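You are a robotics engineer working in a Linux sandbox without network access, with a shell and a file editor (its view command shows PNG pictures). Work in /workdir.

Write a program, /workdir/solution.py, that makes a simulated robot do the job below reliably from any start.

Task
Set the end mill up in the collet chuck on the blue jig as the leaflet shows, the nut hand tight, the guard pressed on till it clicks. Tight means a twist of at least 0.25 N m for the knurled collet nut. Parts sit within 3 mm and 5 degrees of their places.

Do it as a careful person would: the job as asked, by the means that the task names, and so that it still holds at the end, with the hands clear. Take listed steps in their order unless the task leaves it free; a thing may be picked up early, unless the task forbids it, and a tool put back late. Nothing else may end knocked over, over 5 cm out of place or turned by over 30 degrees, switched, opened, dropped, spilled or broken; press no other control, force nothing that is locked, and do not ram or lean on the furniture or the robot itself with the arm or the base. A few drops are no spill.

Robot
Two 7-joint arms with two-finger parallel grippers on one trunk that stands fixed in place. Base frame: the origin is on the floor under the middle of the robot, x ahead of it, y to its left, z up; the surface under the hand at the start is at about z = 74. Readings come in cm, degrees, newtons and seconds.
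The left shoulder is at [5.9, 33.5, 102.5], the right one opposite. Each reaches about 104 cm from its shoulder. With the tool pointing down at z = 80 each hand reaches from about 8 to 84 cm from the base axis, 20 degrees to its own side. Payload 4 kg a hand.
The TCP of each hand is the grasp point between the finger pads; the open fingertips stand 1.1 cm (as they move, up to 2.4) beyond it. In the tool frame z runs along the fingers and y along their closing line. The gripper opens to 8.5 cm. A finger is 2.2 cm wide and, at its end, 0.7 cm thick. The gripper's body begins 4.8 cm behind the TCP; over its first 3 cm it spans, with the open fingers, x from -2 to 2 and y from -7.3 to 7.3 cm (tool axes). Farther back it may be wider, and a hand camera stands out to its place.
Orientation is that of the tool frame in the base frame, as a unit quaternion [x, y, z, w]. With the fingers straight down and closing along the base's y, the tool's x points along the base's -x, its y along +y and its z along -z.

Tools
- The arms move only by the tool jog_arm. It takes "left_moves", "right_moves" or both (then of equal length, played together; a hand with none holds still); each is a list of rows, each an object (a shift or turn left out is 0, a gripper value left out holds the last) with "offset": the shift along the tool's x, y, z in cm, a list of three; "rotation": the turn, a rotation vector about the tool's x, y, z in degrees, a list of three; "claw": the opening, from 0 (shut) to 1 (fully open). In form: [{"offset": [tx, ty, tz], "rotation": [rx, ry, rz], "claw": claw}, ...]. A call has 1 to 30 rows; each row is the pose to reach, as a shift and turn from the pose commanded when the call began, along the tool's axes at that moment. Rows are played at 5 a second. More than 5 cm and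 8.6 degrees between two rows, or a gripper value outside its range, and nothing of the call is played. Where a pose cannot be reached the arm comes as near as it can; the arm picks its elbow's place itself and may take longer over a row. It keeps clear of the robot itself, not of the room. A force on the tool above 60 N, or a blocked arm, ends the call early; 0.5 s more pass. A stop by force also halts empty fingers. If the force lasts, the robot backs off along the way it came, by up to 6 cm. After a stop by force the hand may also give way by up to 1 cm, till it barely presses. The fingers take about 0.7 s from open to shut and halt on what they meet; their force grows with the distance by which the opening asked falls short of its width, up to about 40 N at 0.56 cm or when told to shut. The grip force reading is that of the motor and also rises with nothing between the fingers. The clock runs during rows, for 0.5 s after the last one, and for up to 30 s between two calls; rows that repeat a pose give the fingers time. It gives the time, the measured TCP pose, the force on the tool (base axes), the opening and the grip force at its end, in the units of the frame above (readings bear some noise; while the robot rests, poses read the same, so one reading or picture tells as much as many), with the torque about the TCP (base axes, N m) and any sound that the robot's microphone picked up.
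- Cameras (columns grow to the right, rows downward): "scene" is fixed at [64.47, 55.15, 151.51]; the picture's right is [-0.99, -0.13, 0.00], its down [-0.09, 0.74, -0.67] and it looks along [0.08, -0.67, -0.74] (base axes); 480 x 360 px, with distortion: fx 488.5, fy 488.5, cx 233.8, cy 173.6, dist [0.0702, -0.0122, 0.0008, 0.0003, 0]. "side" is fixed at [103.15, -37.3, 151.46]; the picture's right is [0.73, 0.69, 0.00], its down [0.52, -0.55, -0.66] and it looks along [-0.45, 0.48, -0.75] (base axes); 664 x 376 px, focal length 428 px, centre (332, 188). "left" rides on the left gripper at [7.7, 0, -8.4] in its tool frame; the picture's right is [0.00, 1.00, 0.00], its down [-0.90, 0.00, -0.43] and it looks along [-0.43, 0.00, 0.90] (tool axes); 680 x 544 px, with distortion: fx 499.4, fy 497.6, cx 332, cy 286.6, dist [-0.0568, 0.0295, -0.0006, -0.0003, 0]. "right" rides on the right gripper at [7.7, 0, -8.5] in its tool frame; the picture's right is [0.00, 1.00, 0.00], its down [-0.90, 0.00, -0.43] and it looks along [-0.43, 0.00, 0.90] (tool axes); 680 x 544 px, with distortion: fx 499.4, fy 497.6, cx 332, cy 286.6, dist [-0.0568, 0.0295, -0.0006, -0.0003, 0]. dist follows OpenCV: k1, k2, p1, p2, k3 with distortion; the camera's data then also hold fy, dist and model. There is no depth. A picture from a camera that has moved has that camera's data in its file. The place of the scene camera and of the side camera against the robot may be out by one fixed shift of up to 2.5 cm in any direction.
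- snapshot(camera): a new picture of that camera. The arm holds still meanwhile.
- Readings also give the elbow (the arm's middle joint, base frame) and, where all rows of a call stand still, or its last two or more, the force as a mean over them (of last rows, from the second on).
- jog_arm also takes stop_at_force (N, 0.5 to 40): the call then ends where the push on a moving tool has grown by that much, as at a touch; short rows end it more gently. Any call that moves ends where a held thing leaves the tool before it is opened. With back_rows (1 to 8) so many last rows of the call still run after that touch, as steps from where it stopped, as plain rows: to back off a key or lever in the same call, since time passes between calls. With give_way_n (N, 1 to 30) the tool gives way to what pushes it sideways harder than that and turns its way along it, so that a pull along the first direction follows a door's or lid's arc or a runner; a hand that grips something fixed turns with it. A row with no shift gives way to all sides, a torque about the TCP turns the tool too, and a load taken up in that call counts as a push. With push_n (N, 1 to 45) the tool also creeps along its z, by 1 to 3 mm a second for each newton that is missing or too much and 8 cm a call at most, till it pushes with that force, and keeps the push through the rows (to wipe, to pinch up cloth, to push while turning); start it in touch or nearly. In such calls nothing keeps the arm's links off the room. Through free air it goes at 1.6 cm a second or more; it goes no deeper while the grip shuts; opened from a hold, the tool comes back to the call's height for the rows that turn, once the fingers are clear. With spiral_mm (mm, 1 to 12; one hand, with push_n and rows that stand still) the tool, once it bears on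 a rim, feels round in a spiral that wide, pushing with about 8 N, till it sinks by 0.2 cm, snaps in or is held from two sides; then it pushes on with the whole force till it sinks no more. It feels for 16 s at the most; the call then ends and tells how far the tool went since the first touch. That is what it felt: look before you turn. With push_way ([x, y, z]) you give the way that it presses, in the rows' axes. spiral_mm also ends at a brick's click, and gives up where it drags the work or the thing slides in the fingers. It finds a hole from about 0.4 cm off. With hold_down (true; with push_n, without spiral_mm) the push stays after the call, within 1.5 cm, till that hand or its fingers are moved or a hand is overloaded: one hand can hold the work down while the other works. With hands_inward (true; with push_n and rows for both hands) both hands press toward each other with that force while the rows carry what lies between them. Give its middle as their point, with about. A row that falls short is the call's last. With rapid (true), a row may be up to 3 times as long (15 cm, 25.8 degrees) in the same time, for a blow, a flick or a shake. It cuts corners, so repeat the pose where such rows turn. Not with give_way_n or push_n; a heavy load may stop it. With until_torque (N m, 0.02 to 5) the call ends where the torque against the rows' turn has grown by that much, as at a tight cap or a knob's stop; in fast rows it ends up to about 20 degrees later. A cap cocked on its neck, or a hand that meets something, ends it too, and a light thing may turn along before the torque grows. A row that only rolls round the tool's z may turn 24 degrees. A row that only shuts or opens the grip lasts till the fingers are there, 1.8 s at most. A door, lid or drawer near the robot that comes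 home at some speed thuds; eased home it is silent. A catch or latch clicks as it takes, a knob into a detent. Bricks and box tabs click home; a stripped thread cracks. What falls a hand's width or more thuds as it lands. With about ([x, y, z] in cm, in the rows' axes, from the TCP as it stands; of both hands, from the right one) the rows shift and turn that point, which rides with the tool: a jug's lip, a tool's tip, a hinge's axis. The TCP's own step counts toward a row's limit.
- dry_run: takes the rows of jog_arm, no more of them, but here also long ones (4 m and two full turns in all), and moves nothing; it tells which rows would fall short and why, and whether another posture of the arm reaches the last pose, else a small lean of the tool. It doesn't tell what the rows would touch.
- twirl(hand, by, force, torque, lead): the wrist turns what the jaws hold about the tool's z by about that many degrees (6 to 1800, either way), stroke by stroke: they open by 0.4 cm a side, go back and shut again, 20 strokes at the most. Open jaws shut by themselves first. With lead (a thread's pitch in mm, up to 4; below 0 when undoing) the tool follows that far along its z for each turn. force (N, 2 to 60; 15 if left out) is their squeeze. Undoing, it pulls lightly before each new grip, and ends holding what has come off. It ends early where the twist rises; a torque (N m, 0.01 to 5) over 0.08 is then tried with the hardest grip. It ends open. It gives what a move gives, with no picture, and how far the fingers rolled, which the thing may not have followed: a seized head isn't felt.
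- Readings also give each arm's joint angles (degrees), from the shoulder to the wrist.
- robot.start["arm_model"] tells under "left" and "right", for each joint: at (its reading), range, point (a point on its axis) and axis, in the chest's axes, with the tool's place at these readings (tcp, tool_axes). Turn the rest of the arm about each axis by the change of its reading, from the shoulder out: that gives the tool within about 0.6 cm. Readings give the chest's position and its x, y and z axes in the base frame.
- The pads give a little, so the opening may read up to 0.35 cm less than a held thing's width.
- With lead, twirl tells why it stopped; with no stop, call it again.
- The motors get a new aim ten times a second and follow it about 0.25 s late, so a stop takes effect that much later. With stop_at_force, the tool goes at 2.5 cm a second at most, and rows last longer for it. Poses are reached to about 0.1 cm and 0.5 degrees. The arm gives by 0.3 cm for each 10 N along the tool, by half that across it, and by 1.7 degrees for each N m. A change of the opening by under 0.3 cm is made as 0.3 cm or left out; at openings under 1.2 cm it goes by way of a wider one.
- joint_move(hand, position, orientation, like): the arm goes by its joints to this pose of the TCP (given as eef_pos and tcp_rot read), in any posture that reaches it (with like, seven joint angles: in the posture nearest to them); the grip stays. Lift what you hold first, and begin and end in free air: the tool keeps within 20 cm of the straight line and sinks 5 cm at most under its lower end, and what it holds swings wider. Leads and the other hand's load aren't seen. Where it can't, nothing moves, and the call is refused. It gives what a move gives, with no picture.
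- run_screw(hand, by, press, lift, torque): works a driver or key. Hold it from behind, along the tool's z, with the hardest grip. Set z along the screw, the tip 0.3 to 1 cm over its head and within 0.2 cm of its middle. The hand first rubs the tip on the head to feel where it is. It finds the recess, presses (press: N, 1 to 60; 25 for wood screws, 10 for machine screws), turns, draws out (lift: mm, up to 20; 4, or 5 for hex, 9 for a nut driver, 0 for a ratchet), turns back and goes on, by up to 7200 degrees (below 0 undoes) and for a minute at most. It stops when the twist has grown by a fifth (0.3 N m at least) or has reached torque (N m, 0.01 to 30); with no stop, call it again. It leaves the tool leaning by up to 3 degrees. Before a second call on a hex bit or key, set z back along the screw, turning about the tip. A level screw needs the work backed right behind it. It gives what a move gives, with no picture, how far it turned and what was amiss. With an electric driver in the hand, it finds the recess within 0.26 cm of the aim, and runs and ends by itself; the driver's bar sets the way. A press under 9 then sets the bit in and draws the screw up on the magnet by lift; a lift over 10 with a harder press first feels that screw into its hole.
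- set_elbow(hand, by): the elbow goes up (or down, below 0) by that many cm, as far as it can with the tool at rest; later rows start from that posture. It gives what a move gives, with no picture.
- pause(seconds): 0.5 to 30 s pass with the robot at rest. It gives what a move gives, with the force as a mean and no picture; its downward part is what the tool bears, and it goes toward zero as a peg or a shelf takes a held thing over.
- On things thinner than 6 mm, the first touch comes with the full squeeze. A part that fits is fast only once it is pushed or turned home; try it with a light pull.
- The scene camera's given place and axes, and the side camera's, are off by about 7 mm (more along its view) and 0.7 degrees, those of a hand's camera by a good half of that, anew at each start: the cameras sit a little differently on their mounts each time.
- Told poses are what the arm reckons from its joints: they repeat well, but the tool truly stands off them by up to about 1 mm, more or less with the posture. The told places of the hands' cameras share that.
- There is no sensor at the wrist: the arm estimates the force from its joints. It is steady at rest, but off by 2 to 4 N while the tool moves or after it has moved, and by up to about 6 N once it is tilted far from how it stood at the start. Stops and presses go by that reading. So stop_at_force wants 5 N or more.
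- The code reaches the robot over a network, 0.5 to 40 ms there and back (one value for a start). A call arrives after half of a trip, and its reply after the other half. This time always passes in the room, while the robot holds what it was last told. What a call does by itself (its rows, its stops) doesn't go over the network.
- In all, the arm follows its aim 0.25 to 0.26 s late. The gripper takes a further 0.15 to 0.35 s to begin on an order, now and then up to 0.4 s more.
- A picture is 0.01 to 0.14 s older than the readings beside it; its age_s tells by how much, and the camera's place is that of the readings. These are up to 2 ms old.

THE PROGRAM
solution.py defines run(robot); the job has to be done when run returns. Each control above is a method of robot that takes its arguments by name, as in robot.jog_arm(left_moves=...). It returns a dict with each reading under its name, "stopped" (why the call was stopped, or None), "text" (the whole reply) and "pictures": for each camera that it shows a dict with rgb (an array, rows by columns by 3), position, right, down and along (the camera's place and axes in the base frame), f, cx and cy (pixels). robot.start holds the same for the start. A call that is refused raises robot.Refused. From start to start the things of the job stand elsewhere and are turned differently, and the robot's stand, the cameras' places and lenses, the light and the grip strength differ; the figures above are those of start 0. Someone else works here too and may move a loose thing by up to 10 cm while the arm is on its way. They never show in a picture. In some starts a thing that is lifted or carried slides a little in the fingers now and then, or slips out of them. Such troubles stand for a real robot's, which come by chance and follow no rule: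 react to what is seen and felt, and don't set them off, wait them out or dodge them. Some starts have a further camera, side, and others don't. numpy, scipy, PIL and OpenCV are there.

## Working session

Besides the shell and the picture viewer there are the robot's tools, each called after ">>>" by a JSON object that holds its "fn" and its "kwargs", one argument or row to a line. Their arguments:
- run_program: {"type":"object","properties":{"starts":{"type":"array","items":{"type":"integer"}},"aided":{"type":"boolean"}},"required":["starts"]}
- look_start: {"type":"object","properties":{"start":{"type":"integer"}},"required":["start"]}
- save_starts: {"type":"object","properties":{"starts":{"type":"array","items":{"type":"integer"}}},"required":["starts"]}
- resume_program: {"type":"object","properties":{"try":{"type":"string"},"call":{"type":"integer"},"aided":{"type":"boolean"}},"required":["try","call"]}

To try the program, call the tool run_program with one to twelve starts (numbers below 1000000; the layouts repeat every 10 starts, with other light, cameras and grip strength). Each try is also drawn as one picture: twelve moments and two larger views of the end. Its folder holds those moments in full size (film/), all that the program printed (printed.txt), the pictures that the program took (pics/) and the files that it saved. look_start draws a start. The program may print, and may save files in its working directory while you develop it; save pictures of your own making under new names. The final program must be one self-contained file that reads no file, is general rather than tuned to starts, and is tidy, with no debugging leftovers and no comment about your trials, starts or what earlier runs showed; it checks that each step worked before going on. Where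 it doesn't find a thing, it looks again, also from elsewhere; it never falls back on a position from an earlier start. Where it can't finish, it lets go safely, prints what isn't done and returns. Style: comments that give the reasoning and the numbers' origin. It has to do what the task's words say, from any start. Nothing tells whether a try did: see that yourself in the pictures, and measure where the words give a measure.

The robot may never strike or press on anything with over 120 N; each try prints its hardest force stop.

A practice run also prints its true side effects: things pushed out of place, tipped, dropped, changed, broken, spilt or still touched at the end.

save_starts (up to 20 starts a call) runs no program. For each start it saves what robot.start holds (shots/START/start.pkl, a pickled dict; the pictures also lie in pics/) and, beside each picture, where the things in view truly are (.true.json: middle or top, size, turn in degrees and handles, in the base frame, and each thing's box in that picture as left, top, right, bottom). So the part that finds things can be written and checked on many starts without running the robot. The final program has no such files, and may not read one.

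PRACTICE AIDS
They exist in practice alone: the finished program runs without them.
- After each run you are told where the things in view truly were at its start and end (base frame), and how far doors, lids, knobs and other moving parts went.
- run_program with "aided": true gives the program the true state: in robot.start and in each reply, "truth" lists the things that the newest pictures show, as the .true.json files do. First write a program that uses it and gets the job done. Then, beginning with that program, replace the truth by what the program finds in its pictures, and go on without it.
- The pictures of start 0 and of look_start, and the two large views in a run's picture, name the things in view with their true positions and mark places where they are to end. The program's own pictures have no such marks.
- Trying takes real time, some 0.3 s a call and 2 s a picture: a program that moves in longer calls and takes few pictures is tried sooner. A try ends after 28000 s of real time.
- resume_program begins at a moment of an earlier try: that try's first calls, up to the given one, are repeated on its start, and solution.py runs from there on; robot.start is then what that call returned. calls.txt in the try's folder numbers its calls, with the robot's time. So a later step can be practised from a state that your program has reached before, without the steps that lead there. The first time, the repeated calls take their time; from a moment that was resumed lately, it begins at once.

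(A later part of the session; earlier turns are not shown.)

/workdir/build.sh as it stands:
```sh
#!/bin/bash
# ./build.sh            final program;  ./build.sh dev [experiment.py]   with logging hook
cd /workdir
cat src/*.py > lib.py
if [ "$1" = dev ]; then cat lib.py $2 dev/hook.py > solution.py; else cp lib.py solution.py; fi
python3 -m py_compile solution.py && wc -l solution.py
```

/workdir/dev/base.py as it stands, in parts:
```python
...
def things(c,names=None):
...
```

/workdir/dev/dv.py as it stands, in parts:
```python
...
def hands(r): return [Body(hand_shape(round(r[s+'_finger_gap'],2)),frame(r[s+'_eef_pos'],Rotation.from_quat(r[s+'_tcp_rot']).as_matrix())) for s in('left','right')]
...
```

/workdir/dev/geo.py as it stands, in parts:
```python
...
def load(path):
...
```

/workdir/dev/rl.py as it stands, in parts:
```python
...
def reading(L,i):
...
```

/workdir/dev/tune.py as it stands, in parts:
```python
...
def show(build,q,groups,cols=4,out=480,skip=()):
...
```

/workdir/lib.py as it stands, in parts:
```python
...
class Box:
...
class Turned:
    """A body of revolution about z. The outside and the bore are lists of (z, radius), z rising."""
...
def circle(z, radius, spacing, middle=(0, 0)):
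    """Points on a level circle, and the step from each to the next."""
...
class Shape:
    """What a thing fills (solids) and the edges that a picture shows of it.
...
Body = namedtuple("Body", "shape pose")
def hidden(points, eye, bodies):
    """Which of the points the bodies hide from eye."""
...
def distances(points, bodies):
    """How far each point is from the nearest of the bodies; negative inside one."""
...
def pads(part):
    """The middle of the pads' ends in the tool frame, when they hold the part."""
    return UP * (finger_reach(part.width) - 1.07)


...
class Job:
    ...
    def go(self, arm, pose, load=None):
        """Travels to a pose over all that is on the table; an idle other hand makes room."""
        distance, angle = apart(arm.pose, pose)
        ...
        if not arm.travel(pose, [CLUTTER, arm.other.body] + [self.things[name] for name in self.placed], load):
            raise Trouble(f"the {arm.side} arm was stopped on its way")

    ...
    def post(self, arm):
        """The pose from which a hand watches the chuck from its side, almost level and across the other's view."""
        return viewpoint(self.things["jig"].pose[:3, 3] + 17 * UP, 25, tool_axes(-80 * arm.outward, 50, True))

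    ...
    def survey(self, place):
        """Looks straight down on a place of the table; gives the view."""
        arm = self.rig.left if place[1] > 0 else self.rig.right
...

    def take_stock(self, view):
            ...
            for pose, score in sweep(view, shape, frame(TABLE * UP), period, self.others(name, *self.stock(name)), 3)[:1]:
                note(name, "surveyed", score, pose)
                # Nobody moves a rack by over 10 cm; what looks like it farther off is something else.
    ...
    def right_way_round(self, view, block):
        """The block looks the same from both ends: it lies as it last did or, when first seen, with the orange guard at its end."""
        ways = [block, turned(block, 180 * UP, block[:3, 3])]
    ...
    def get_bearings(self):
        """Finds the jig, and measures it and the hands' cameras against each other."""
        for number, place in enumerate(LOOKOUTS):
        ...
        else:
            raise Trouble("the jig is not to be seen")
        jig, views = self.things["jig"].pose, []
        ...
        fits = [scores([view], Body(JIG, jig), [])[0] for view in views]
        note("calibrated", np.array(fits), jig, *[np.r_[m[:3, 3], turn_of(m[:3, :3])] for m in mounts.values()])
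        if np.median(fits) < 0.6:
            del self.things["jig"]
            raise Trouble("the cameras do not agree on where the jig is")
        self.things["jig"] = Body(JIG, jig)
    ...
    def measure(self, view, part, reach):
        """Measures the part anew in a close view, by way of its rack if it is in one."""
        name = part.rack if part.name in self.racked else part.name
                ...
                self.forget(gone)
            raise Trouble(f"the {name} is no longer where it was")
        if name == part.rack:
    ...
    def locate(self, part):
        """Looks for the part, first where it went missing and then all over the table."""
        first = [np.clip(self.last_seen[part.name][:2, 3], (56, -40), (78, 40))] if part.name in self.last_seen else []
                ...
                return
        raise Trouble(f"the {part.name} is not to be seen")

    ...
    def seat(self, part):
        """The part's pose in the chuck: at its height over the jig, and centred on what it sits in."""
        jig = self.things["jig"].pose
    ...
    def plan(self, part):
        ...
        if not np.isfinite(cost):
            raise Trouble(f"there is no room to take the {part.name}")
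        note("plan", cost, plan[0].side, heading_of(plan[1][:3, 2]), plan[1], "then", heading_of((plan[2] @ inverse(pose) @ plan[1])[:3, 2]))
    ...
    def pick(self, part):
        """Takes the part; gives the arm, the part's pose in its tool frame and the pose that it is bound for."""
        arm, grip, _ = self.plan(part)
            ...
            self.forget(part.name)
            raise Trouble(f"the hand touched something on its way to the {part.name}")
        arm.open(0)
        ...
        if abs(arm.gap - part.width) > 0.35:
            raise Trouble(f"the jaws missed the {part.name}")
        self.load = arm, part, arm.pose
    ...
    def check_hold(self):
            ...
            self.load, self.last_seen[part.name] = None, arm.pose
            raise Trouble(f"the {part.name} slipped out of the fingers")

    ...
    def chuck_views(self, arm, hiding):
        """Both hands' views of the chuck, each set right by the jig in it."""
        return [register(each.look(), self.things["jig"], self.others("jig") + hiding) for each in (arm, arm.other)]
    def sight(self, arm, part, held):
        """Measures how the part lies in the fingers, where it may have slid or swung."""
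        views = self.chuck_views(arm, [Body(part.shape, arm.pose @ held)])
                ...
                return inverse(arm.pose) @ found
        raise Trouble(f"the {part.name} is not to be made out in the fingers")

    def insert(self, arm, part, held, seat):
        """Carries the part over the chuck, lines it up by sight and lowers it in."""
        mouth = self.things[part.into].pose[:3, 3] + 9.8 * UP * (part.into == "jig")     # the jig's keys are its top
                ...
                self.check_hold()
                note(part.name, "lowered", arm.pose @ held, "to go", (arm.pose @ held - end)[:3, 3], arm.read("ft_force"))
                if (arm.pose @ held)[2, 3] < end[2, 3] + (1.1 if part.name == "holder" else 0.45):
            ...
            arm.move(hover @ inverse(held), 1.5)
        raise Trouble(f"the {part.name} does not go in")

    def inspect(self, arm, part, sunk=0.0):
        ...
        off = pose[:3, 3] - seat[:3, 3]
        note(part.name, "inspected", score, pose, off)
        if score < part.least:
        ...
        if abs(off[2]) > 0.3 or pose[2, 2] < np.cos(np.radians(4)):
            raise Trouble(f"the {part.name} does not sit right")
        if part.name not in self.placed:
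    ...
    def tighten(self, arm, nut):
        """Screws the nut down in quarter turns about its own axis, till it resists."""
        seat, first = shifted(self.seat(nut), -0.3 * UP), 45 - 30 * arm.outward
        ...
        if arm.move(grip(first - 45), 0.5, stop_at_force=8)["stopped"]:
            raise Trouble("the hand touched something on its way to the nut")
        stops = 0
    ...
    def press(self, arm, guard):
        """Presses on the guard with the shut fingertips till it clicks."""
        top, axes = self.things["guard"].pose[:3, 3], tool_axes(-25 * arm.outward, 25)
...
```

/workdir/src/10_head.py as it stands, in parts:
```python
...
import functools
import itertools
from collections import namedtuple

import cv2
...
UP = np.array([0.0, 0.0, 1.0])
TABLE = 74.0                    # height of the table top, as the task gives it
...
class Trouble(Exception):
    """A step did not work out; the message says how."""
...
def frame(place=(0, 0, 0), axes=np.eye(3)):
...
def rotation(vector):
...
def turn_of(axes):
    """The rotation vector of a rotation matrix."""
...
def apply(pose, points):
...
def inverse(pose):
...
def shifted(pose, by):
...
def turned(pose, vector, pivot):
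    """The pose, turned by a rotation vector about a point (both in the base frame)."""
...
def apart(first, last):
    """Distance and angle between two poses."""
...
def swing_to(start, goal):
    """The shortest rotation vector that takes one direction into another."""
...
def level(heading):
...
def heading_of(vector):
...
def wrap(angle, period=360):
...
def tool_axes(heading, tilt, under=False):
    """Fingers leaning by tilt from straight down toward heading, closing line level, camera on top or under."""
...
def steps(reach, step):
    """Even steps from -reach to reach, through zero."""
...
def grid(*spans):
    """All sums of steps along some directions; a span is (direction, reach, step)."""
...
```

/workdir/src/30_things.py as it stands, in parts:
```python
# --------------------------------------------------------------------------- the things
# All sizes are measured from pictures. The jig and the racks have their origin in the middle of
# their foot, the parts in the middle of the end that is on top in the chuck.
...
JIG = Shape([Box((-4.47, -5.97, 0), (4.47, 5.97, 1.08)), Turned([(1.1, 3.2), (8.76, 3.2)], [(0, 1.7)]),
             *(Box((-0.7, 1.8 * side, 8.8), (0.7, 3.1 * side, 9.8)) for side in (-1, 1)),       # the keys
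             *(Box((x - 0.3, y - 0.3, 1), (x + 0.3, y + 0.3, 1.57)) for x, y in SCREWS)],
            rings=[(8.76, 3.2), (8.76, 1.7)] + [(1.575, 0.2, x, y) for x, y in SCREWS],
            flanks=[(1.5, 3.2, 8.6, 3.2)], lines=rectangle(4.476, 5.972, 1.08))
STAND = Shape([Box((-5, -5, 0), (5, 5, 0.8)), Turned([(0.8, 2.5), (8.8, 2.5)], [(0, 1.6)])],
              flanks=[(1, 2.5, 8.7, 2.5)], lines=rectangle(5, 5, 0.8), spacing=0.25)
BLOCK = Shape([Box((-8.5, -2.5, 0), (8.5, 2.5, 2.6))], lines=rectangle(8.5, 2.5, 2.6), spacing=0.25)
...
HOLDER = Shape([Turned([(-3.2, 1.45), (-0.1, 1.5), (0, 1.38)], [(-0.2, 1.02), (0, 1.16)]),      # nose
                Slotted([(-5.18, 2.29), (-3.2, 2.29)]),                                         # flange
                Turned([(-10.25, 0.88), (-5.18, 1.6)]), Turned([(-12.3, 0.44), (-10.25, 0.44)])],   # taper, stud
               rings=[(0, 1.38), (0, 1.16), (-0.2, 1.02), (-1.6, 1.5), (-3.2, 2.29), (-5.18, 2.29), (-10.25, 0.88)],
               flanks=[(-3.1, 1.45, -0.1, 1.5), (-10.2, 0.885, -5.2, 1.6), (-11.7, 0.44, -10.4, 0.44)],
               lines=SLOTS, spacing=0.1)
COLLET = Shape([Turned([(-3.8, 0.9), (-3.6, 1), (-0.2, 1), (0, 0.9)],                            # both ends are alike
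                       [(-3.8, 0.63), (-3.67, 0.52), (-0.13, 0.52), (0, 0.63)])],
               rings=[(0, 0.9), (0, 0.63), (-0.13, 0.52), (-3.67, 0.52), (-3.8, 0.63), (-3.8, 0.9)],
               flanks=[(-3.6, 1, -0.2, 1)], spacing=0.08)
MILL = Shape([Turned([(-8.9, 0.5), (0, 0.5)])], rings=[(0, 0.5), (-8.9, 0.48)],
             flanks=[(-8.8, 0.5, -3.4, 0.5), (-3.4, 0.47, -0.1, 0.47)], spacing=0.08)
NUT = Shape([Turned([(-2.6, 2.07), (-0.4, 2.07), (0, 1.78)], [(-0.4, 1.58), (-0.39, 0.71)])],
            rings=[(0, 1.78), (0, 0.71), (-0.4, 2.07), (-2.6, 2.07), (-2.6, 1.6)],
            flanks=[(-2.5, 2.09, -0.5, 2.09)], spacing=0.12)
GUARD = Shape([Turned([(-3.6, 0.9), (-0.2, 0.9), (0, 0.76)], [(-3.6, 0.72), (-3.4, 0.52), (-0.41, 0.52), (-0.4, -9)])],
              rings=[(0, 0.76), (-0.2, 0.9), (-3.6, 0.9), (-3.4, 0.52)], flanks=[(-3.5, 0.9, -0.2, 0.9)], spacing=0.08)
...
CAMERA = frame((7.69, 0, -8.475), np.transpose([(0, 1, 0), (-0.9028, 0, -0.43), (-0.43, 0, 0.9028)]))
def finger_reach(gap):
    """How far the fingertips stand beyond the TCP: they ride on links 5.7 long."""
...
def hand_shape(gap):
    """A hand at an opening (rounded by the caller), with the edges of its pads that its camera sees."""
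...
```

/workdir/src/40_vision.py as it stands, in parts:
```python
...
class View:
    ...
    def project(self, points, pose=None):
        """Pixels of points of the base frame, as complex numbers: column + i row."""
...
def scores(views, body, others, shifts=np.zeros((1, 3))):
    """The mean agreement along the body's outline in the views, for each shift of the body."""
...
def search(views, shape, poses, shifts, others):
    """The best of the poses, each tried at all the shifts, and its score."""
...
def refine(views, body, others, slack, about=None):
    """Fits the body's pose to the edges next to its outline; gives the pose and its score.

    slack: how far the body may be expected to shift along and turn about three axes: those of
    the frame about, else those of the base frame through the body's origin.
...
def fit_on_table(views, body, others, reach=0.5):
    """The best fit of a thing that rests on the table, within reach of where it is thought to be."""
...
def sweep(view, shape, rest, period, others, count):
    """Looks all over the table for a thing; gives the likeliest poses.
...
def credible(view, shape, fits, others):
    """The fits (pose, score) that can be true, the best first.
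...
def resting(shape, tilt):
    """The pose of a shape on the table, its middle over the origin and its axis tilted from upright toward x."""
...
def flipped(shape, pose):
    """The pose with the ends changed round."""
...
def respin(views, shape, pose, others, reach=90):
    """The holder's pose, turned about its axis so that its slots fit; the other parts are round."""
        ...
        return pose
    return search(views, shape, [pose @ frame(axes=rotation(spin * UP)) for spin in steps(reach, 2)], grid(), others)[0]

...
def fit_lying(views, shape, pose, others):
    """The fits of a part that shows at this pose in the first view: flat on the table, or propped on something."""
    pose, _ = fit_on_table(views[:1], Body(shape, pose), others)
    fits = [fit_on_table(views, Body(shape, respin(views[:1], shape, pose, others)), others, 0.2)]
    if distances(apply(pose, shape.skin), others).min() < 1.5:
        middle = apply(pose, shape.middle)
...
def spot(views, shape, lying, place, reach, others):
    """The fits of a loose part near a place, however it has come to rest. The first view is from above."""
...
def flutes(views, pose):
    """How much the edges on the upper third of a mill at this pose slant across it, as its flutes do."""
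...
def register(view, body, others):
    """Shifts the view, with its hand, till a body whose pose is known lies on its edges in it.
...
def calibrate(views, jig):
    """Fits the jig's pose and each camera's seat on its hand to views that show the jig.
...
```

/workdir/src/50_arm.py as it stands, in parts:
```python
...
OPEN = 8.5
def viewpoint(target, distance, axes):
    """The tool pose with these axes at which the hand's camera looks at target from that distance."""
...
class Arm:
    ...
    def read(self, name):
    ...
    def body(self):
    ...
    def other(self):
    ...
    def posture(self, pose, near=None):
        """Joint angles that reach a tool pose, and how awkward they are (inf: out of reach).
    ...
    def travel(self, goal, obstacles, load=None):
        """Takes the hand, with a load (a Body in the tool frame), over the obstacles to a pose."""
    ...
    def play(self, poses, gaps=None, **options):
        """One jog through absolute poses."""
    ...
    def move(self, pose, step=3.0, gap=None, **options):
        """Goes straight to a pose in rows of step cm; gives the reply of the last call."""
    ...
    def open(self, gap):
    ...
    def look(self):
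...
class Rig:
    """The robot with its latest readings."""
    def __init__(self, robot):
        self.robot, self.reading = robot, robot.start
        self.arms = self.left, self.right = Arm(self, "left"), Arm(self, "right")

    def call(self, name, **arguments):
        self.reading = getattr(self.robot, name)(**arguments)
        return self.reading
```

View /tmp/a.png

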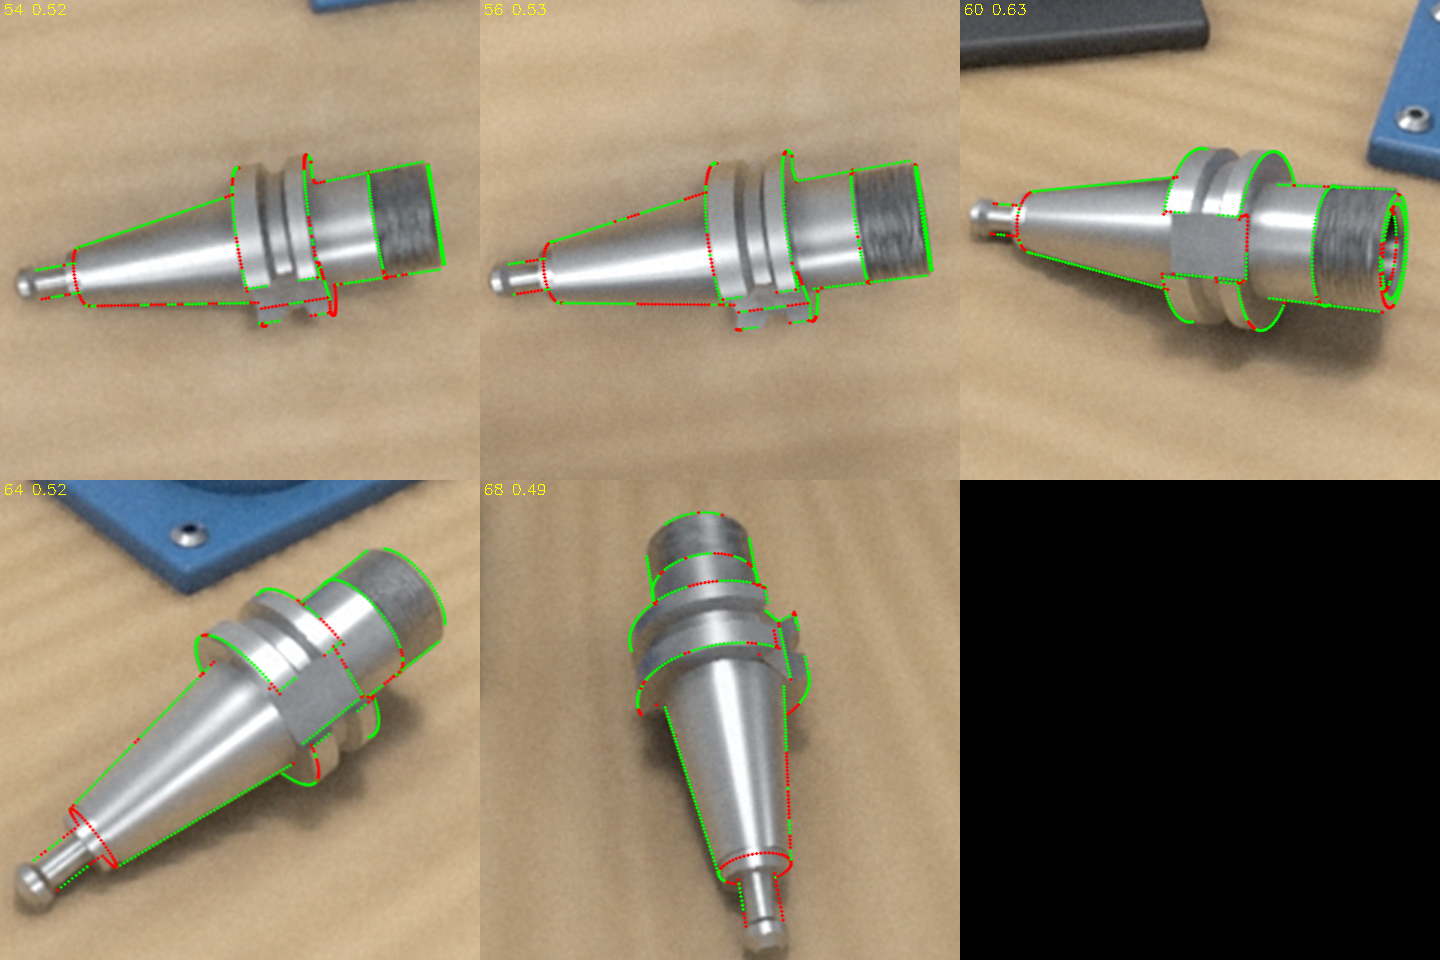

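```bash
cd /workdir && python3 - <<'E'
p='src/30_things.py'; s=open(p).read()
s=s.replace("Turned([(-10.25, 0.88), (-5.18, 1.6)]), Turned([(-12.3, 0.44), (-10.25, 0.44)])","Turned([(-10.4, 0.86), (-5.18, 1.6)]), Turned([(-12.3, 0.4), (-10.4, 0.4)])")
s=s.replace("(-5.18, 2.29), (-10.25, 0.88)]","(-5.18, 2.29), (-10.4, 0.86)]").replace("(-11.7, 0.44, -10.4, 0.44)","(-11.6, 0.4, -10.5, 0.4)")
open(p,'w').write(s)
p='src/40_vision.py'; s=open(p).read()
s=s.replace("for spin in steps(reach, 2)]","for spin in steps(reach, 3)]")
s=s.replace('''    pose, _ = fit_on_table(views[:1], Body(shape, pose), others)
    fits = [fit_on_table(views, Body(shape, respin(views[:1], shape, pose, others)), others, 0.2)]
''','''    pose, score = fit_on_table(views[:1], Body(shape, pose), others)
    if score < 0.2:                                 # no better than bare wood
        return []
    fits = [fit_on_table(views, Body(shape, respin(views, shape, pose, others)), others, 0.2)]
''')
open(p,'w').write(s)
p='src/50_arm.py'; s=open(p).read()
s=s.replace('''        self.arms = self.left, self.right = Arm(self, "left"), Arm(self, "right")
''','''        self.arms = self.left, self.right = Arm(self, "left"), Arm(self, "right")
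        self.clicks = 0                                 # how many the microphone has picked up
''').replace('''        self.reading = getattr(self.robot, name)(**arguments)
''','''        self.reading = getattr(self.robot, name)(**arguments)
        self.clicks += bool(re.search("heard.*(snap|click)", self.reading["text"]))
''')
open(p,'w').write(s)
p='src/10_head.py'; s=open(p).read()
s=s.replace("import itertools\n","import itertools\nimport re\n")
open(p,'w').write(s)
E
cat > src/60_job.py <<'E'

# --------------------------------------------------------------------------- the job

# least: the score that it beats where it is, and falls short of where it isn't; width: what the
# jaws close on; reach: how far below its top the fingers may come, so that they stay clear of its
# rack and of the chuck; lying: its tilt when it lies on the table; seat: its top when in place,
# over the jig's foot; into: the thing whose top it has to find; rack and slot: where it is kept,
# and its top's place there.
Part = namedtuple("Part", "name shape least length width reach lying seat into rack slot")
PARTS = [Part("holder", HOLDER, 0.36, 12.3, 3.0, 2.65, 76, 14.0, "jig", "stand", (0, 0, 14.0)),
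         Part("collet", COLLET, 0.45, 3.8, 2.0, 1.55, 90, 15.0, "holder", "block", (-6, 0, 5.2)),
         Part("mill", MILL, 0.24, 8.9, 1.0, 3.75, 90, 20.1, "collet", "block", (0, 0, 9.3)),
         Part("nut", NUT, 0.45, 2.6, 4.2, 2.25, 90, 15.85, "mill", None, None),
         Part("guard", GUARD, 0.42, 3.6, 1.8, 1.9, 90, 20.55, "mill", "block", (6, 0, 5.0))]
# What stands on the table at the start: its origin's height, and the turn after which it looks the same.
STANDING = [("jig", JIG, 0, 180), ("stand", STAND, 0, 90), ("block", BLOCK, 0, 180), ("nut", NUT, 2.6, 1)]

# Whatever stands on the table, seen or not, is no higher than the holder in its stand.
CLUTTER = Body(Shape([Box((45, -60, 0), (95, 60, 14))]), frame(TABLE * UP))
# Places to look down on; a picture takes in about 45 x 30 cm of the table.
LOOKOUTS = [(67, 14), (67, -14), (57, 0), (78, 0), (58, 32), (58, -32), (78, 30), (78, -30)]
SEEN = 0.6                      # the jig, a rack and the nut score 0.7 to 0.95, anything else 0.5 at most
PLAY = 1.8                      # the jaws come down this much wider than the part
TOUCH = 8                       # a force that tells of a touch: twice the error of the estimate
# The angle between the fingers and the part's downward axis, whether the camera is on the side of
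# its foot, and what that way of holding it counts against a plan. The arms don't reach the jig
# with the fingers straight down; the flat angles are for parts that lie.
STYLES = [(25, False, 0), (18, False, 1), (35, False, 2), (50, False, 4), (65, False, 0), (65, True, 2),
          (78, False, 0), (78, True, 2), (90, False, 1), (90, True, 3), (102, False, 5)]

Load = namedtuple("Load", "arm part origin")        # origin: the tool pose at which it was taken
Plan = namedtuple("Plan", "cost arm grip goal")     # grip: the tool pose at the part; goal: the part's pose after


def note(*words):
    pass


def pads(part):
    """The middle of the pads' ends in the tool frame, when they hold the part."""
    return UP * (finger_reach(part.width) - 1.07)


def grip_on(part, heading, tilt, under=False, depth=None):
    """The tool pose, in the part's frame, that has its axis through the middle of the pads, at a depth below its top."""
    axes = tool_axes(heading, tilt, under)
    depth = part.reach - abs(axes[2]) @ (1.1, 0, 1.07) if depth is None else depth
    return frame(-depth * UP - axes @ pads(part), axes)


class Job:
    def __init__(self, robot):
        self.rig = Rig(robot)
        self.things = {}                # bodies by name, where they were last seen
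        self.last_seen = {}             # poses by name: where to look first for what has gone missing
        self.racked = {part.name for part in PARTS}     # the parts that stand where they are kept
        self.placed = []                # the parts that sit in the chuck
        self.load = None
        self.calibrated = self.tight = self.clicked = False

    def others(self, *names):
        return [body for name, body in self.things.items() if name not in names]

    def forget(self, name):
        if name in self.things:
            self.last_seen[name] = self.things.pop(name).pose

    # ----------------------------------------------------------------------- getting about

    def go(self, arm, pose, load=None):
        """Travels to a pose over all that is on the table; an idle other hand makes room."""
        distance, angle = apart(arm.pose, pose)
        if distance < 0.3 and angle < 1.5:
            return
        busy = self.load is not None and self.load.arm is arm.other
        if not busy and distances(apply(pose, arm.body.shape.skin), [arm.other.body]).min() < 4:
            self.park(arm.other)
        if not arm.travel(pose, [CLUTTER, arm.other.body] + [self.things[name] for name in self.placed], load):
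            self.check_hold()
            raise Trouble(f"the {arm.side} arm was stopped on its way")

    def park(self, arm):
        self.go(arm, frame((58, 27 * arm.outward, TABLE + 28), tool_axes(-10 * arm.outward, 25)))

    def look_from(self, arm, pose):
        self.go(arm, pose)
        if arm.gap < OPEN - 0.3:
            arm.open(OPEN)
        return arm.look()

    def post(self, arm):
        """The pose from which a hand watches the chuck from its side, almost level and across the other's view."""
        return viewpoint(self.things["jig"].pose[:3, 3] + 17 * UP, 25, tool_axes(-80 * arm.outward, 50, True))

    # ----------------------------------------------------------------------- finding

    def survey(self, place, height=37):
        """Looks straight down on a place of the table; gives the view."""
        arm = self.rig.left if place[1] > 0 else self.rig.right
        view = self.look_from(arm, viewpoint(np.r_[place, TABLE], height, tool_axes(-10 * arm.outward, 28)))
        self.take_stock(view)
        return view

    def slant_views(self, place, count):
        """Views down on a place at 45 degrees, from sides that are easy to reach, open and well apart."""
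        target, options, views = np.r_[place, TABLE + 1.5], [], []
        for arm, heading in itertools.product(self.rig.arms, range(0, 360, 20)):
            pose = viewpoint(target, 30, tool_axes(heading, 20, True))
            cost = arm.posture(pose)[1] + max(-arm.outward * place[1], 0)
            if np.isfinite(cost) and distances(apply(pose, hand_shape(OPEN).skin), self.others()).min() > 2:
                around = circle(target[2] + 1.5, 2, 1, place)[0]
                cost += 20 * hidden(around, (pose @ CAMERA)[:3, 3], self.others()).mean()
                options.append((cost, heading, arm, pose))
        while options and len(views) < count:
            _, heading, arm, pose = min(options, key=lambda option: option[0])
            views.append(self.look_from(arm, pose))
            options = [option for option in options if 50 < abs(wrap(option[1] - heading)) < 130]
        return views

    def take_stock(self, view):
        """Notes the racks and the nut where they show in a view, and the jig if it is not known yet."""
        for name, shape, height, period in STANDING["jig" in self.things:None if "nut" in self.racked else -1]:
            others = self.others(name, *self.stock(name))
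            fits = [fit_on_table([view], Body(shape, pose), others)
                    for pose in sweep(view, shape, frame((TABLE + height) * UP), period, others, 3)]
            for pose, score in credible(view, shape, fits, others)[:1]:
                note(name, "surveyed", score, pose)
                # Nobody moves a thing by over 10 cm; what looks like it farther off is something else.
                if score > SEEN and (name not in self.things or apart(pose, self.things[name].pose)[0] < 13):
                    self.set_standing(name, Body(shape, self.right_way_round(view, pose) if name == "block" else pose))

    def right_way_round(self, view, block):
        """The block looks the same from both ends: it lies as it last did or, when first seen, with the orange guard at its end."""
        ways = [block, turned(block, 180 * UP, block[:3, 3])]
        if "block" in self.last_seen:
            return min(ways, key=lambda way: apart(way, self.last_seen["block"])[1])
        ends = [view.project(apply(way, (6, 0, 4.5))) for way in ways]
        redness = [np.divide(*cv2.getRectSubPix(view.rgb, (9, 9), (end.real, end.imag)).mean((0, 1))[:2]) for end in ends]
        return ways[int(np.argmax(redness))]

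    def stock(self, rack):
        return [part.name for part in PARTS if part.rack == rack and part.name in self.racked]

    def set_standing(self, name, body):
        """Notes where a thing stands; the parts in a rack go with it."""
        for part in PARTS:
            if part.rack == name and part.name in self.racked:
                axes = self.things[part.name].pose[:3, :3] if part.name in self.things else np.eye(3)
                self.things[part.name] = Body(part.shape, frame(apply(body.pose, part.slot), axes))
        self.things[name], self.last_seen[name] = body, body.pose

    def get_bearings(self):
        """Finds the jig, and measures it and the hands' cameras against each other."""
        for number, place in enumerate(LOOKOUTS):
            self.survey(place)
            if number > 0 and "jig" in self.things:
                break
        else:
            raise Trouble("the jig is not to be seen")
        jig, views = self.things["jig"].pose, []
        for arm in self.rig.arms:
            # Near and far, steep and flat, and with the camera both ways up, so that its errors show.
            for distance, heading, tilt, under in ((20, 30, 25, False), (26, 0, 45, False), (24, 85, 25, True)):
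                axes = tool_axes(-heading * arm.outward, tilt, under)
                views.append(self.look_from(arm, viewpoint(jig[:3, 3] + 7 * UP, distance, axes)))
            views.append(self.look_from(arm, self.post(arm)))
        jig, mounts = calibrate(views, jig)
        fits = [scores([view], Body(JIG, jig), [])[0] for view in views]
        note("calibrated", np.array(fits), jig, *[np.r_[m[:3, 3], turn_of(m[:3, :3])] for m in mounts.values()])
        if np.median(fits) < SEEN:
            del self.things["jig"]
            raise Trouble("the cameras do not agree on where the jig is")
        self.things["jig"], self.calibrated = Body(JIG, jig), True
        for arm in self.rig.arms:
            arm.mount = mounts[arm.side]

    def fit(self, views, part, pose, reach, rise=(0, 0)):
        """An upright part's best fit within reach of a pose sideways and within rise (lowest, highest) of its height."""
        others = self.others(part.name)
        shifts = grid((level(0), reach, 0.1), (level(90), reach, 0.1), (UP, (rise[1] - rise[0]) / 2, 0.1))
        pose, _ = search(views, part.shape, [pose], shifts + np.mean(rise) * UP, others)
        lean = 0.3 if len(views) == 1 else 2        # one view tells little of height and lean
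        return refine(views, Body(part.shape, respin(views, part.shape, pose, others)), others,
                      [0.2, 0.2, lean / 8, lean, lean, 3], frame(apply(pose, part.shape.middle)))

    def measure(self, view, part, reach):
        """Measures the part anew in a close view, by way of its rack if it is in one."""
        name = part.rack if part.name in self.racked and part.rack else part.name
        shape = self.things[name].shape
        pose, score = fit_on_table([view], self.things[name], self.others(name), reach)
        note(name, "measured", score, pose)
        if score < (0.8 * part.least if name == part.name else 0.8 * SEEN):
            for gone in [name] + self.stock(name):
                self.forget(gone)
            raise Trouble(f"the {name} is no longer where it was")
        self.set_standing(name, Body(shape, pose))
        if name == part.rack:
            pose, score = self.fit([view], part, self.things[part.name].pose, 0.1)
            note(part.name, "measured", score, pose)
            self.things[part.name] = Body(part.shape, pose)

    def candidates(self, views, part, place, reach):
        """The fits (pose, score) of a part near a place, the best first: loose, or back in its rack."""
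        fits = spot(views, part.shape, part.lying, place, reach, self.others())
        if part.rack in self.things:
            slot = frame(apply(self.things[part.rack].pose, part.slot))
            if np.linalg.norm(slot[:2, 3] - place) < 2 * reach:
                fits.append(self.fit(views, part, slot, 0.2))
        fits.sort(key=lambda fit: -fit[1])
        for pose, score in fits[:3]:
            note(part.name, "candidate", score, apply(pose, part.shape.middle), pose[:3, 2])
        return fits

    def examine(self, part, place):
        """Looks closely from three sides at what may be the part; notes it if it is."""
        views = [self.survey(place, 31)] + self.slant_views(place, 2)
        for pose, score in self.candidates(views, part, place, 2)[:1]:
            if score < 1.15 * part.least:
                break
            # The ends of the small parts differ only in their holes or, on the mill, in the flutes.
            ways = [pose, flipped(part.shape, pose)]
            if part.name == "mill":
                pose = max(ways, key=lambda way: flutes(views, way))
            elif part.name == "collet":
                pose = max(ways, key=lambda way: way[2, 2])
            elif part.name != "holder":
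                pose, _ = max((fit_on_table(views, Body(part.shape, way), self.others(), 0.2) for way in ways),
                              key=lambda fit: fit[1])
            self.things[part.name] = Body(part.shape, pose)
            if part.rack in self.things and apart(frame(apply(self.things[part.rack].pose, part.slot)), pose)[0] < 0.5:
                self.racked.add(part.name)
            note(part.name, "found", score, pose, apply(pose, part.shape.middle), part.name in self.racked)

    def locate(self, part):
        """Looks for the part, first where it went missing and then all over the table."""
        places = np.array(LOOKOUTS, float)
        if part.name in self.last_seen:
            last = self.last_seen[part.name][:2, 3]
            if np.linalg.norm(last - self.things["jig"].pose[:2, 3]) < 4:
                self.inspect(self.rig.right, part)
            places = [np.clip(last, (56, -40), (78, 40)), *sorted(places, key=lambda at: np.linalg.norm(at - last))]
        for place in places:
            if part.name in self.things:
                return
            view = self.survey(place)
            if part.name not in self.racked:
                fits = self.candidates([view] + self.slant_views(place, 1), part, place, 12)
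                for pose, score in fits[:2]:
                    if score > 0.7 * part.least and part.name not in self.things:
                        self.examine(part, apply(pose, part.shape.middle)[:2])
        if part.name not in self.things:
            self.racked.discard(part.name)          # the next search is for the part by itself
            raise Trouble(f"the {part.name} is not to be seen")

    # ----------------------------------------------------------------------- planning

    def seat(self, part):
        """The part's pose in the chuck: at its height over the jig, and centred on what it sits in."""
        jig = self.things["jig"].pose
        centre = self.things["holder" if part.name == "nut" else part.into].pose[:2, 3]
        return frame(np.r_[centre, jig[2, 3] + part.seat], jig[:3, :3])

    def awkwardness(self, arm, part, tool, watched=False):
        """Hard postures and little room on the way down to a tool pose; inf where it can't be done."""
        cost = arm.posture(tool)[1]
        if np.isfinite(cost):
            cost += arm.posture(shifted(tool, 10 * UP))[1]
            skin = hand_shape(part.width + PLAY).skin
            points = np.vstack([apply(shifted(tool, rise * UP), skin) for rise in (0, 2, 4, 8)])
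            rooms = [distances(points, [body]).min() for body in self.others(part.name)]
            if watched:
                rooms.append(distances(points, [Body(hand_shape(OPEN), self.post(arm.other))]).min() - 4)
            cost += sum(2 / room if room > 0.1 else np.inf for room in rooms)
        return cost

    def grips(self, part, pose, styles):
        """The ways to take a part at a pose: their cost, the arm, the tool pose, and the heading and style on the part."""
        skin = np.vstack([hand_shape(part.width).skin, hand_shape(part.width + PLAY).skin])
        lowest = heading_of(-pose[2, :3]) if abs(pose[2, 2]) < 0.99 else 0      # the side it lies on
        for (tilt, under, cost, *depth), turn in itertools.product(styles, range(0, 360, 10)):
            grip = pose @ grip_on(part, lowest + turn, tilt, under, *depth)
            if grip[2, 2] > -0.67 or abs(grip[2, 1]) > 0.4:     # the hand too flat, or the jaws far from level
                continue
            short = max(TABLE + 0.15 - apply(grip, skin)[:, 2].min(), 0)        # the table keeps the fingers this much higher
            grip = shifted(grip, short * UP)
            for arm in self.rig.arms:
                across = max(-arm.outward * pose[1, 3], 0)
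                if across < 12 and short < 0.95:
                    total = cost + self.awkwardness(arm, part, grip) + (short / 0.3) ** 2 + (grip[2, 1] / 0.2) ** 2 + across
                    if np.isfinite(total):
                        yield total, arm, grip, lowest + turn, tilt, under

    def plans_to_seat(self, part, pose):
        seat = self.seat(part)

        @functools.lru_cache(maxsize=None)
        def at_seat(arm, heading, tilt, under):
            tool = shifted(seat, 0.7 * UP) @ grip_on(part, heading, tilt, under)
            return self.awkwardness(arm, part, tool, True) + (wrap(heading + 25 * arm.outward) / 40) ** 2

        for cost, arm, grip, heading, tilt, under in self.grips(part, pose, STYLES):
            # The holder's slots have to face the keys; failing that it is stood on them and taken afresh.
            spins = [(bearing - heading, 30 * (part.name == "holder")) for bearing in range(0, 360, 10)]
            for spin, extra in spins + [(90, 0), (270, 0)] * (part.name == "holder"):
                yield Plan(cost + extra + at_seat(arm, round(heading + spin) % 360, tilt, under),
                           arm, grip, seat @ frame(axes=rotation(spin * UP)))

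    def plans_to_lay(self, part, pose):
        """For a part on its head, or one that lies badly: it is laid down in the open, to be taken afresh."""
        depths = [1.5] if part.name == "holder" else {1.0, part.length / 2, part.length - 1.0}
        styles = itertools.product((45, 65, 90, 115, 135), (False, True), [0], depths)
        for cost, arm, grip, heading, _, _ in sorted(self.grips(part, pose, styles), key=lambda way: way[0])[:8]:
            near = np.array([57, 16 * arm.outward, TABLE + 1])
            spots = near + grid((level(0), 2, 2), (level(90), 16, 2))
            merit = np.minimum(distances(spots, self.others(part.name)), 10) - 0.1 * np.linalg.norm(spots - near, axis=1)
            for bearing in range(0, 360, 30):
                goal = (frame(spots[merit.argmax()] * (1, 1, 0), rotation(bearing * UP)) @ resting(part.shape, part.lying)
                        @ frame(axes=rotation(-heading * UP)))
                # With its top toward the robot it is easiest to take.
                yield Plan(cost + self.awkwardness(arm, part, goal @ inverse(pose) @ grip) + (wrap(bearing - 180) / 90) ** 2,
                           arm, grip, goal)

    def plan(self, part):
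        """The easiest way to take the part and set it in or, failing that, to lay it down better."""
        pose = self.things[part.name].pose
        ways = [pose]
        if part.name == "collet" and abs(pose[2, 2]) < 0.9:     # either end may go on top
            ways.append(flipped(part.shape, pose))
        for plans in (self.plans_to_seat, self.plans_to_lay):
            best, way = min(((plan, way) for way in ways for plan in plans(part, way)),
                            key=lambda pair: pair[0].cost, default=(None, None))
            if best and np.isfinite(best.cost):
                self.things[part.name] = Body(part.shape, way)
                note("plan", best.cost, best.arm.side, heading_of(best.grip[:3, 2]), best.grip, "then", best.goal @ inverse(way) @ best.grip)
                return best
        self.forget(part.name)
        raise Trouble(f"there is no room to take the {part.name}")

    # ----------------------------------------------------------------------- picking

    def pick(self, part):
        """Takes the part; gives the arm, the part's pose in its tool frame and the pose that it is bound for."""
        _, arm, grip, _ = self.plan(part)
        self.go(arm.other, self.post(arm.other))
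        view = self.look_from(arm, shifted(grip, max(12, TABLE + 17 - grip[2, 3]) * UP))
        self.take_stock(view)
        self.measure(view, part, 1.5 if part.name in self.racked else 0.5)
        _, arm, grip, goal = self.plan(part)
        before = self.things[part.name].pose
        held = inverse(grip) @ before
        # The fingers stop a little over its highest point for a last look: someone may have moved it.
        over = max(apply(before, part.shape.skin)[:, 2].max() + 2 - apply(grip, hand_shape(part.width).skin)[:, 2].min(), 3)
        arm.open(part.width + PLAY)
        self.go(arm, shifted(grip, over * UP))
        self.measure(arm.look(), part, 0.4)
        grip = shifted(grip, (self.things[part.name].pose - before)[:3, 3] * (1, 1, 0))
        arm.move(shifted(grip, (over - 1) * UP))
        arm.move(grip, step=0.4, stop_at_force=TOUCH)
        self.forget(part.name)
        self.racked.discard(part.name)
        if apart(arm.pose, grip)[0] > 0.5:
            raise Trouble(f"the hand touched something on its way to the {part.name}")
        arm.open(0)
        note(part.name, "gap", arm.gap)
        if abs(arm.gap - part.width) > 0.35:
            arm.open(part.width + PLAY)
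            raise Trouble(f"the jaws missed the {part.name}")
        self.load = Load(arm, part, arm.pose)
        if before[2, 2] < 0.9:      # held off its middle it may swing down, so it is turned only where there is room for that
            arm.move(shifted(arm.pose, (TABLE + 14 + part.length - arm.pose[2, 3]) * UP), 2)
            self.check_hold()
        return arm, held, goal

    def check_hold(self):
        if self.load and self.load.arm.gap < self.load.part.width - 0.45:
            (arm, part, _), self.load = self.load, None
            self.last_seen[part.name] = arm.pose
            note(part.name, "slipped", arm.pose)
            raise Trouble(f"the {part.name} slipped out of the fingers")

    def let_go(self):
        (arm, part, _), self.load = self.load, None
        arm.open(part.width + PLAY)
        self.last_seen[part.name] = arm.pose

    def set_down(self, tool, load):
        """Lowers what is held to a tool pose, or till it touches, and lets go of it."""
        arm = self.load.arm
        self.go(arm, shifted(tool, (self.load.part.length + 1) * UP), load)
        arm.move(tool, 0.4, stop_at_force=TOUCH)
        self.let_go()

    def lay_down(self, part, held, goal):
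        tool = goal @ inverse(held)
        lowest = min(apply(goal, part.shape.skin)[:, 2].min(), apply(tool, hand_shape(part.width).skin)[:, 2].min())
        self.set_down(shifted(tool, (TABLE + 0.15 - lowest) * UP), Body(part.shape, held))

    def put_back(self):
        """Takes a part that is still in the fingers back to where it came from."""
        if self.load:
            self.rig.call("pause", seconds=0.5)
            self.check_hold()
            _, part, origin = self.load
            self.set_down(origin, Body(part.shape, inverse(origin) @ self.last_seen[part.name]))

    # ----------------------------------------------------------------------- placing

    def chuck_views(self, arm, hiding):
        """Both hands' views of the chuck, each set right by the jig in it."""
        return [register(each.look(), self.things["jig"], self.others("jig") + hiding) for each in (arm, arm.other)]

    def sight(self, arm, part, held):
        """Measures how the part lies in the fingers, where it may have slid or swung."""
        views = self.chuck_views(arm, [Body(part.shape, arm.pose @ held)])
        tool, others = views[0].hands[0].pose, self.others()
        # The flat jaws keep its axis in the plane between them.
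        held = turned(held, swing_to(held[:3, 2], held[:3, 2] * (1, 0, 1)), pads(part))
        pose = tool @ shifted(held, (0, -held[1, 3], 0))
        across, axis = np.cross(tool[:3, 1], pose[:3, 2]), pose[:3, 2]
        about = frame(apply(tool, pads(part)), np.column_stack([across, tool[:3, 1], axis]))
        for swing, slide in ((12, 1.2), (60, 2.4)):
            poses = [turned(pose, turn * tool[:3, 1], about[:3, 3]) for turn in steps(swing, 1.5)]
            found, _ = search(views, part.shape, poses, grid((axis, slide, 0.1), (across, slide / 2, 0.1)), others)
            found, score = refine(views, Body(part.shape, respin(views, part.shape, found, others, 12)), others,
                                  [0.3, 0.04, 0.3, 0.3, 3, 3], about)
            note(part.name, "held", score, found, apply(found, -part.length * UP), "expected", apply(pose, -part.length * UP))
            if score > max(part.least, 0.35):
                return inverse(arm.pose) @ found
        raise Trouble(f"the {part.name} is not to be made out in the fingers")

    def insert(self, arm, part, held, seat):
        """Carries the part over the chuck, lines it up by sight and lowers it in."""
        mouth = self.things[part.into].pose[:3, 3] + 9.8 * UP * (part.into == "jig")     # the jig's keys are its top
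        hover = frame(mouth + (part.length + 2) * UP, seat[:3, :3])
        # The collet goes in deeper than the fingers can follow; it drops the rest.
        end = shifted(seat, (0.7 if part.name == "collet" else -0.1) * UP)
        way = [frame(np.r_[mouth[:2], height], seat[:3, :3]) for height in (hover[2, 3] - 1, max(mouth[2] - 0.5, end[2, 3]))]
        self.go(arm, hover @ inverse(held), Body(part.shape, held))
        self.go(arm.other, self.post(arm.other))
        for _ in range(7):
            self.check_hold()
            held = self.sight(arm, part, held)
            if not np.isfinite(self.awkwardness(arm, part, shifted(seat, 0.7 * UP) @ inverse(held))):
                raise Trouble(f"the {part.name} hangs askew in the fingers")
            distance, angle = apart(arm.pose @ held, hover)
            if distance < 0.4 and angle < 2:
                for pose in way + [end]:
                    if apart(arm.pose @ held, pose)[0] > 0.2 and arm.move(pose @ inverse(held), 0.25, stop_at_force=TOUCH)["stopped"]:
                        break
                self.check_hold()
                note(part.name, "lowered", arm.pose @ held, "to go", (arm.pose @ held - end)[:3, 3], arm.read("ft_force"))
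                if (arm.pose @ held)[2, 3] < end[2, 3] + (1.1 if part.name == "holder" else 0.45):
                    return self.let_go()
            arm.move(hover @ inverse(held), 1.5)
        raise Trouble(f"the {part.name} does not go in")

    def inspect(self, arm, part, sunk=0.0):
        """Looks for the part in the chuck from two sides, notes it if it is there, and tells whether it sits right."""
        seat = shifted(self.seat(part), -sunk * UP)
        self.go(arm, viewpoint(seat[:3, 3] - UP, 21, tool_axes(-15 * arm.outward, 55)))
        self.go(arm.other, self.post(arm.other))
        arm.open(OPEN)
        pose, score = self.fit(self.chuck_views(arm, [Body(part.shape, seat)]), part, seat, 0.4, (-0.6, 4))
        off = pose[:3, 3] - seat[:3, 3]
        note(part.name, "inspected", score, pose, off)
        if score < part.least:
            return False
        self.things[part.name] = Body(part.shape, pose)
        # The task allows 0.3 cm and 5 degrees.
        right = abs(off).max() < 0.28 and pose[2, 2] > np.cos(np.radians(4))
        if right and part.name not in self.placed:
            self.placed.append(part.name)
        return right

    def install(self, part):
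        if part.name not in self.things:
            return self.locate(part)
        arm, held, goal = self.pick(part)
        if goal[2, 2] < 0.9:
            return self.lay_down(part, held, goal)
        self.insert(arm, part, held, goal)
        if not self.inspect(arm, part):
            raise Trouble(f"the {part.name} does not sit right")

    def tighten(self, nut):
        """Screws the nut down in quarter turns about its own axis, till it resists."""
        arm, seat = self.rig.right, shifted(self.seat(nut), -0.3 * UP)
        first, wide, firm = 75, nut.width + 1.4, 0

        def grip(heading, sink=0.0):
            return shifted(frame(seat[:3, 3]) @ grip_on(nut, heading, 28), -sink * UP)

        self.go(arm.other, self.post(arm.other))
        self.go(arm, shifted(grip(first - 45), 9 * UP))
        arm.open(wide)
        if arm.move(grip(first - 45), 0.5, stop_at_force=TOUCH)["stopped"]:
            raise Trouble("the hand touched something on its way to the nut")
        for stroke in range(24):        # it takes about 14
            now = heading_of(arm.pose[:3, 2])
            back = [grip(heading) for heading in np.linspace(now, first, int(abs(first - now) / 8) + 2)]
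            arm.play(back[1:] + [back[-1]] * 4, [wide] * (len(back) - 1) + [0] * 4)
            reply = arm.play([grip(first - 6 * row, 0.002 * row) for row in range(1, 16)], until_torque=0.5)
            # The estimate of the torque drifts, so the twist is taken as what goes when the jaws open.
            twist, gap = arm.read("moment")[2], arm.gap
            arm.open(wide)
            twist = arm.read("moment")[2] - twist
            note("stroke", stroke, bool(reply["stopped"]), heading_of(arm.pose[:3, 2]), twist, gap, arm.read("ft_force"))
            firm += twist > 0.32
            if firm == 2:
                break
        # Its thread has drawn it down by 0.45 cm, or it has only turned on top.
        self.tight = self.inspect(arm, nut, 0.45) and firm > 0
        if not self.tight:
            raise Trouble("the nut has not come tight")

    def press(self, guard):
        """Presses on the guard with the shut fingertips till it clicks."""
        arm, top, axes = self.rig.right, self.things["guard"].pose[:3, 3], tool_axes(25, 25)
        touch = frame(top - axes @ (-0.8, 0, finger_reach(0)), axes)        # the tips' lower edge on its middle
        self.go(arm, shifted(touch, 3 * UP))
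        arm.open(0)
        arm.move(shifted(touch, 0.6 * UP))
        for force in (18, 28, 38):
            arm.move(shifted(touch, -1.8 * UP), 0.15, stop_at_force=force)
            note("guard", "pressed", arm.pose[:3, 3] - touch[:3, 3], arm.read("ft_force"))
            arm.move(shifted(touch, 0.6 * UP))
            if self.rig.clicks:
                break
        self.clicked = self.inspect(arm, guard) and self.rig.clicks > 0
        if not self.clicked:
            raise Trouble("the guard has not clicked home")

    def steps_left(self):
        """What is still to do, in the leaflet's order: each step in words, and the means to get on with it."""
        if not self.calibrated:
            yield "find the jig", self.get_bearings
        for part in PARTS:
            if part.name not in self.placed:
                yield f"put the {part.name} in place", functools.partial(self.install, part)
            if part.name == "nut" and not self.tight:
                yield "tighten the nut", functools.partial(self.tighten, part)
            if part.name == "guard" and not self.clicked:
                yield "press the guard on", functools.partial(self.press, part)


def run(robot):
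    job, setbacks = Job(robot), Counter()
    while step := next(job.steps_left(), None):
        words, act = step
        setbacks[words] += 1
        if setbacks[words] > (16 if words.startswith("put") else 3):
            break
        try:
            job.put_back()
            act()
        except (Trouble, robot.Refused) as trouble:
            print(f"To {words}: {trouble}.")
    for act in (job.put_back, *(functools.partial(job.park, arm) for arm in job.rig.arms)):
        try:
            act()
        except (Trouble, robot.Refused) as trouble:
            print(f"To clear the hands: {trouble}.")
    left = [words for words, _ in job.steps_left()]
    print("Not done: " + ", ".join(left) + "." if left else "Done.")
E
sed -i 's/^from collections import namedtuple/from collections import Counter, namedtuple/' src/10_head.py
python3 - <<'E'
p='/workdir/src/60_job.py'; s=open(p).read()
s=s.replace('''        if not self.tight:
            raise Trouble("the nut has not come tight")
''','''        if not self.tight:
            raise Trouble("the nut has not come tight")
        self.rig.clicks = 0             # the next one is the guard's
''')
open(p,'w').write(s)
E
./build.sh dev && ./py /tmp/l1.py | grep -v "^    \["
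```

```text
1489 solution.py
19 holder [61.8 12.1 76. ] 76
  t 5.6
  t 8.4
   => [61.72 12.1  75.95] [-0.02 -0.97  0.24] 0.57 -0.05 
   => [62.24 14.   80.18] [-0. -0.  1.] 0.03 -0.02 
   => [63.41 14.19 80.16] [-0.  0. -1.] 0.02 -0.0 
19 collet [ 60.  -19.9  75. ] 90
  t 2.9
  t 4.2
   => [ 60.04 -20.08  75.03] [ 0.36  0.93 -0.  ] 0.66 0.66 
   => [ 59.45 -21.15  75.85] [ 0. -0. -1.] 0.23 0.23 
   => [ 59.44 -21.15  75.85] [-0.  0.  1.] 0.23 0.23 
19 mill [ 59.1 -26.8  78.4] 0
  t 4.8
  t 6.4
   => [ 59.09 -26.97  78.47] [ 0. -0. -1.] 0.65 0.64 [-4.4 52.5]
   => [ 59.09 -26.97  78.46] [-0.  0.  1.] 0.64 0.65 [51.9 -4.4]
19 nut [56.8 -4.1 75.3] 180
  t 4.2
  t 5.5
   => [56.83 -4.25 75.26] [ 0. -0. -1.] 0.86 0.6 
   => [56.98 -4.18 75.42] [0. 0. 1.] 0.7 0.59 
21 collet [64.   1.2 75. ] 90
  t 4.4
  t 7.7
   => [64.08  1.08 74.99] [-0.01  1.   -0.  ] 0.64 0.64 
   => [66.26  2.03 74.97] [ 1.   -0.02  0.  ] 0.39 0.39 
   => [66.3   2.52 75.04] [0.99 0.03 0.11] 0.37 0.41 
21 guard [60.1  3.5 74.9] 90
  t 3.5
  t 5.1
   => [60.17  3.52 74.82] [ 0.01  1.   -0.  ] 0.73 0.61 
   => [60.18  2.19 75.83] [ 0.  0. -1.] 0.35 0.31 
   => [60.18  2.29 75.82] [-0. -0.  1.] 0.3 0.35 
21 guard [60.1  3.5 74.9] 90
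  t 3.3
  t 4.9
   => [60.06  3.49 74.79] [0. 1. 0.] 0.7 0.7 
   => [60.09  4.47 75.75] [-0.  0. -1.] 0.33 0.26 
   => [60.09  4.16 75.77] [ 0. -0.  1.] 0.3 0.24 
21 mill [55.2  6.2 74.5] 90
  t 4.7
  t 6.8
   => [55.33  6.12 74.44] [-0.  1.  0.] 0.7 0.68 [-3.8 20.1]
   => [55.32  8.87 74.47] [-0.01  1.    0.  ] 0.47 0.46 [-2.3 24.1]
   => [55.26  4.8  78.45] [ 0.  0. -1.] 0.25 0.25 [  4.2 -14.5]
```

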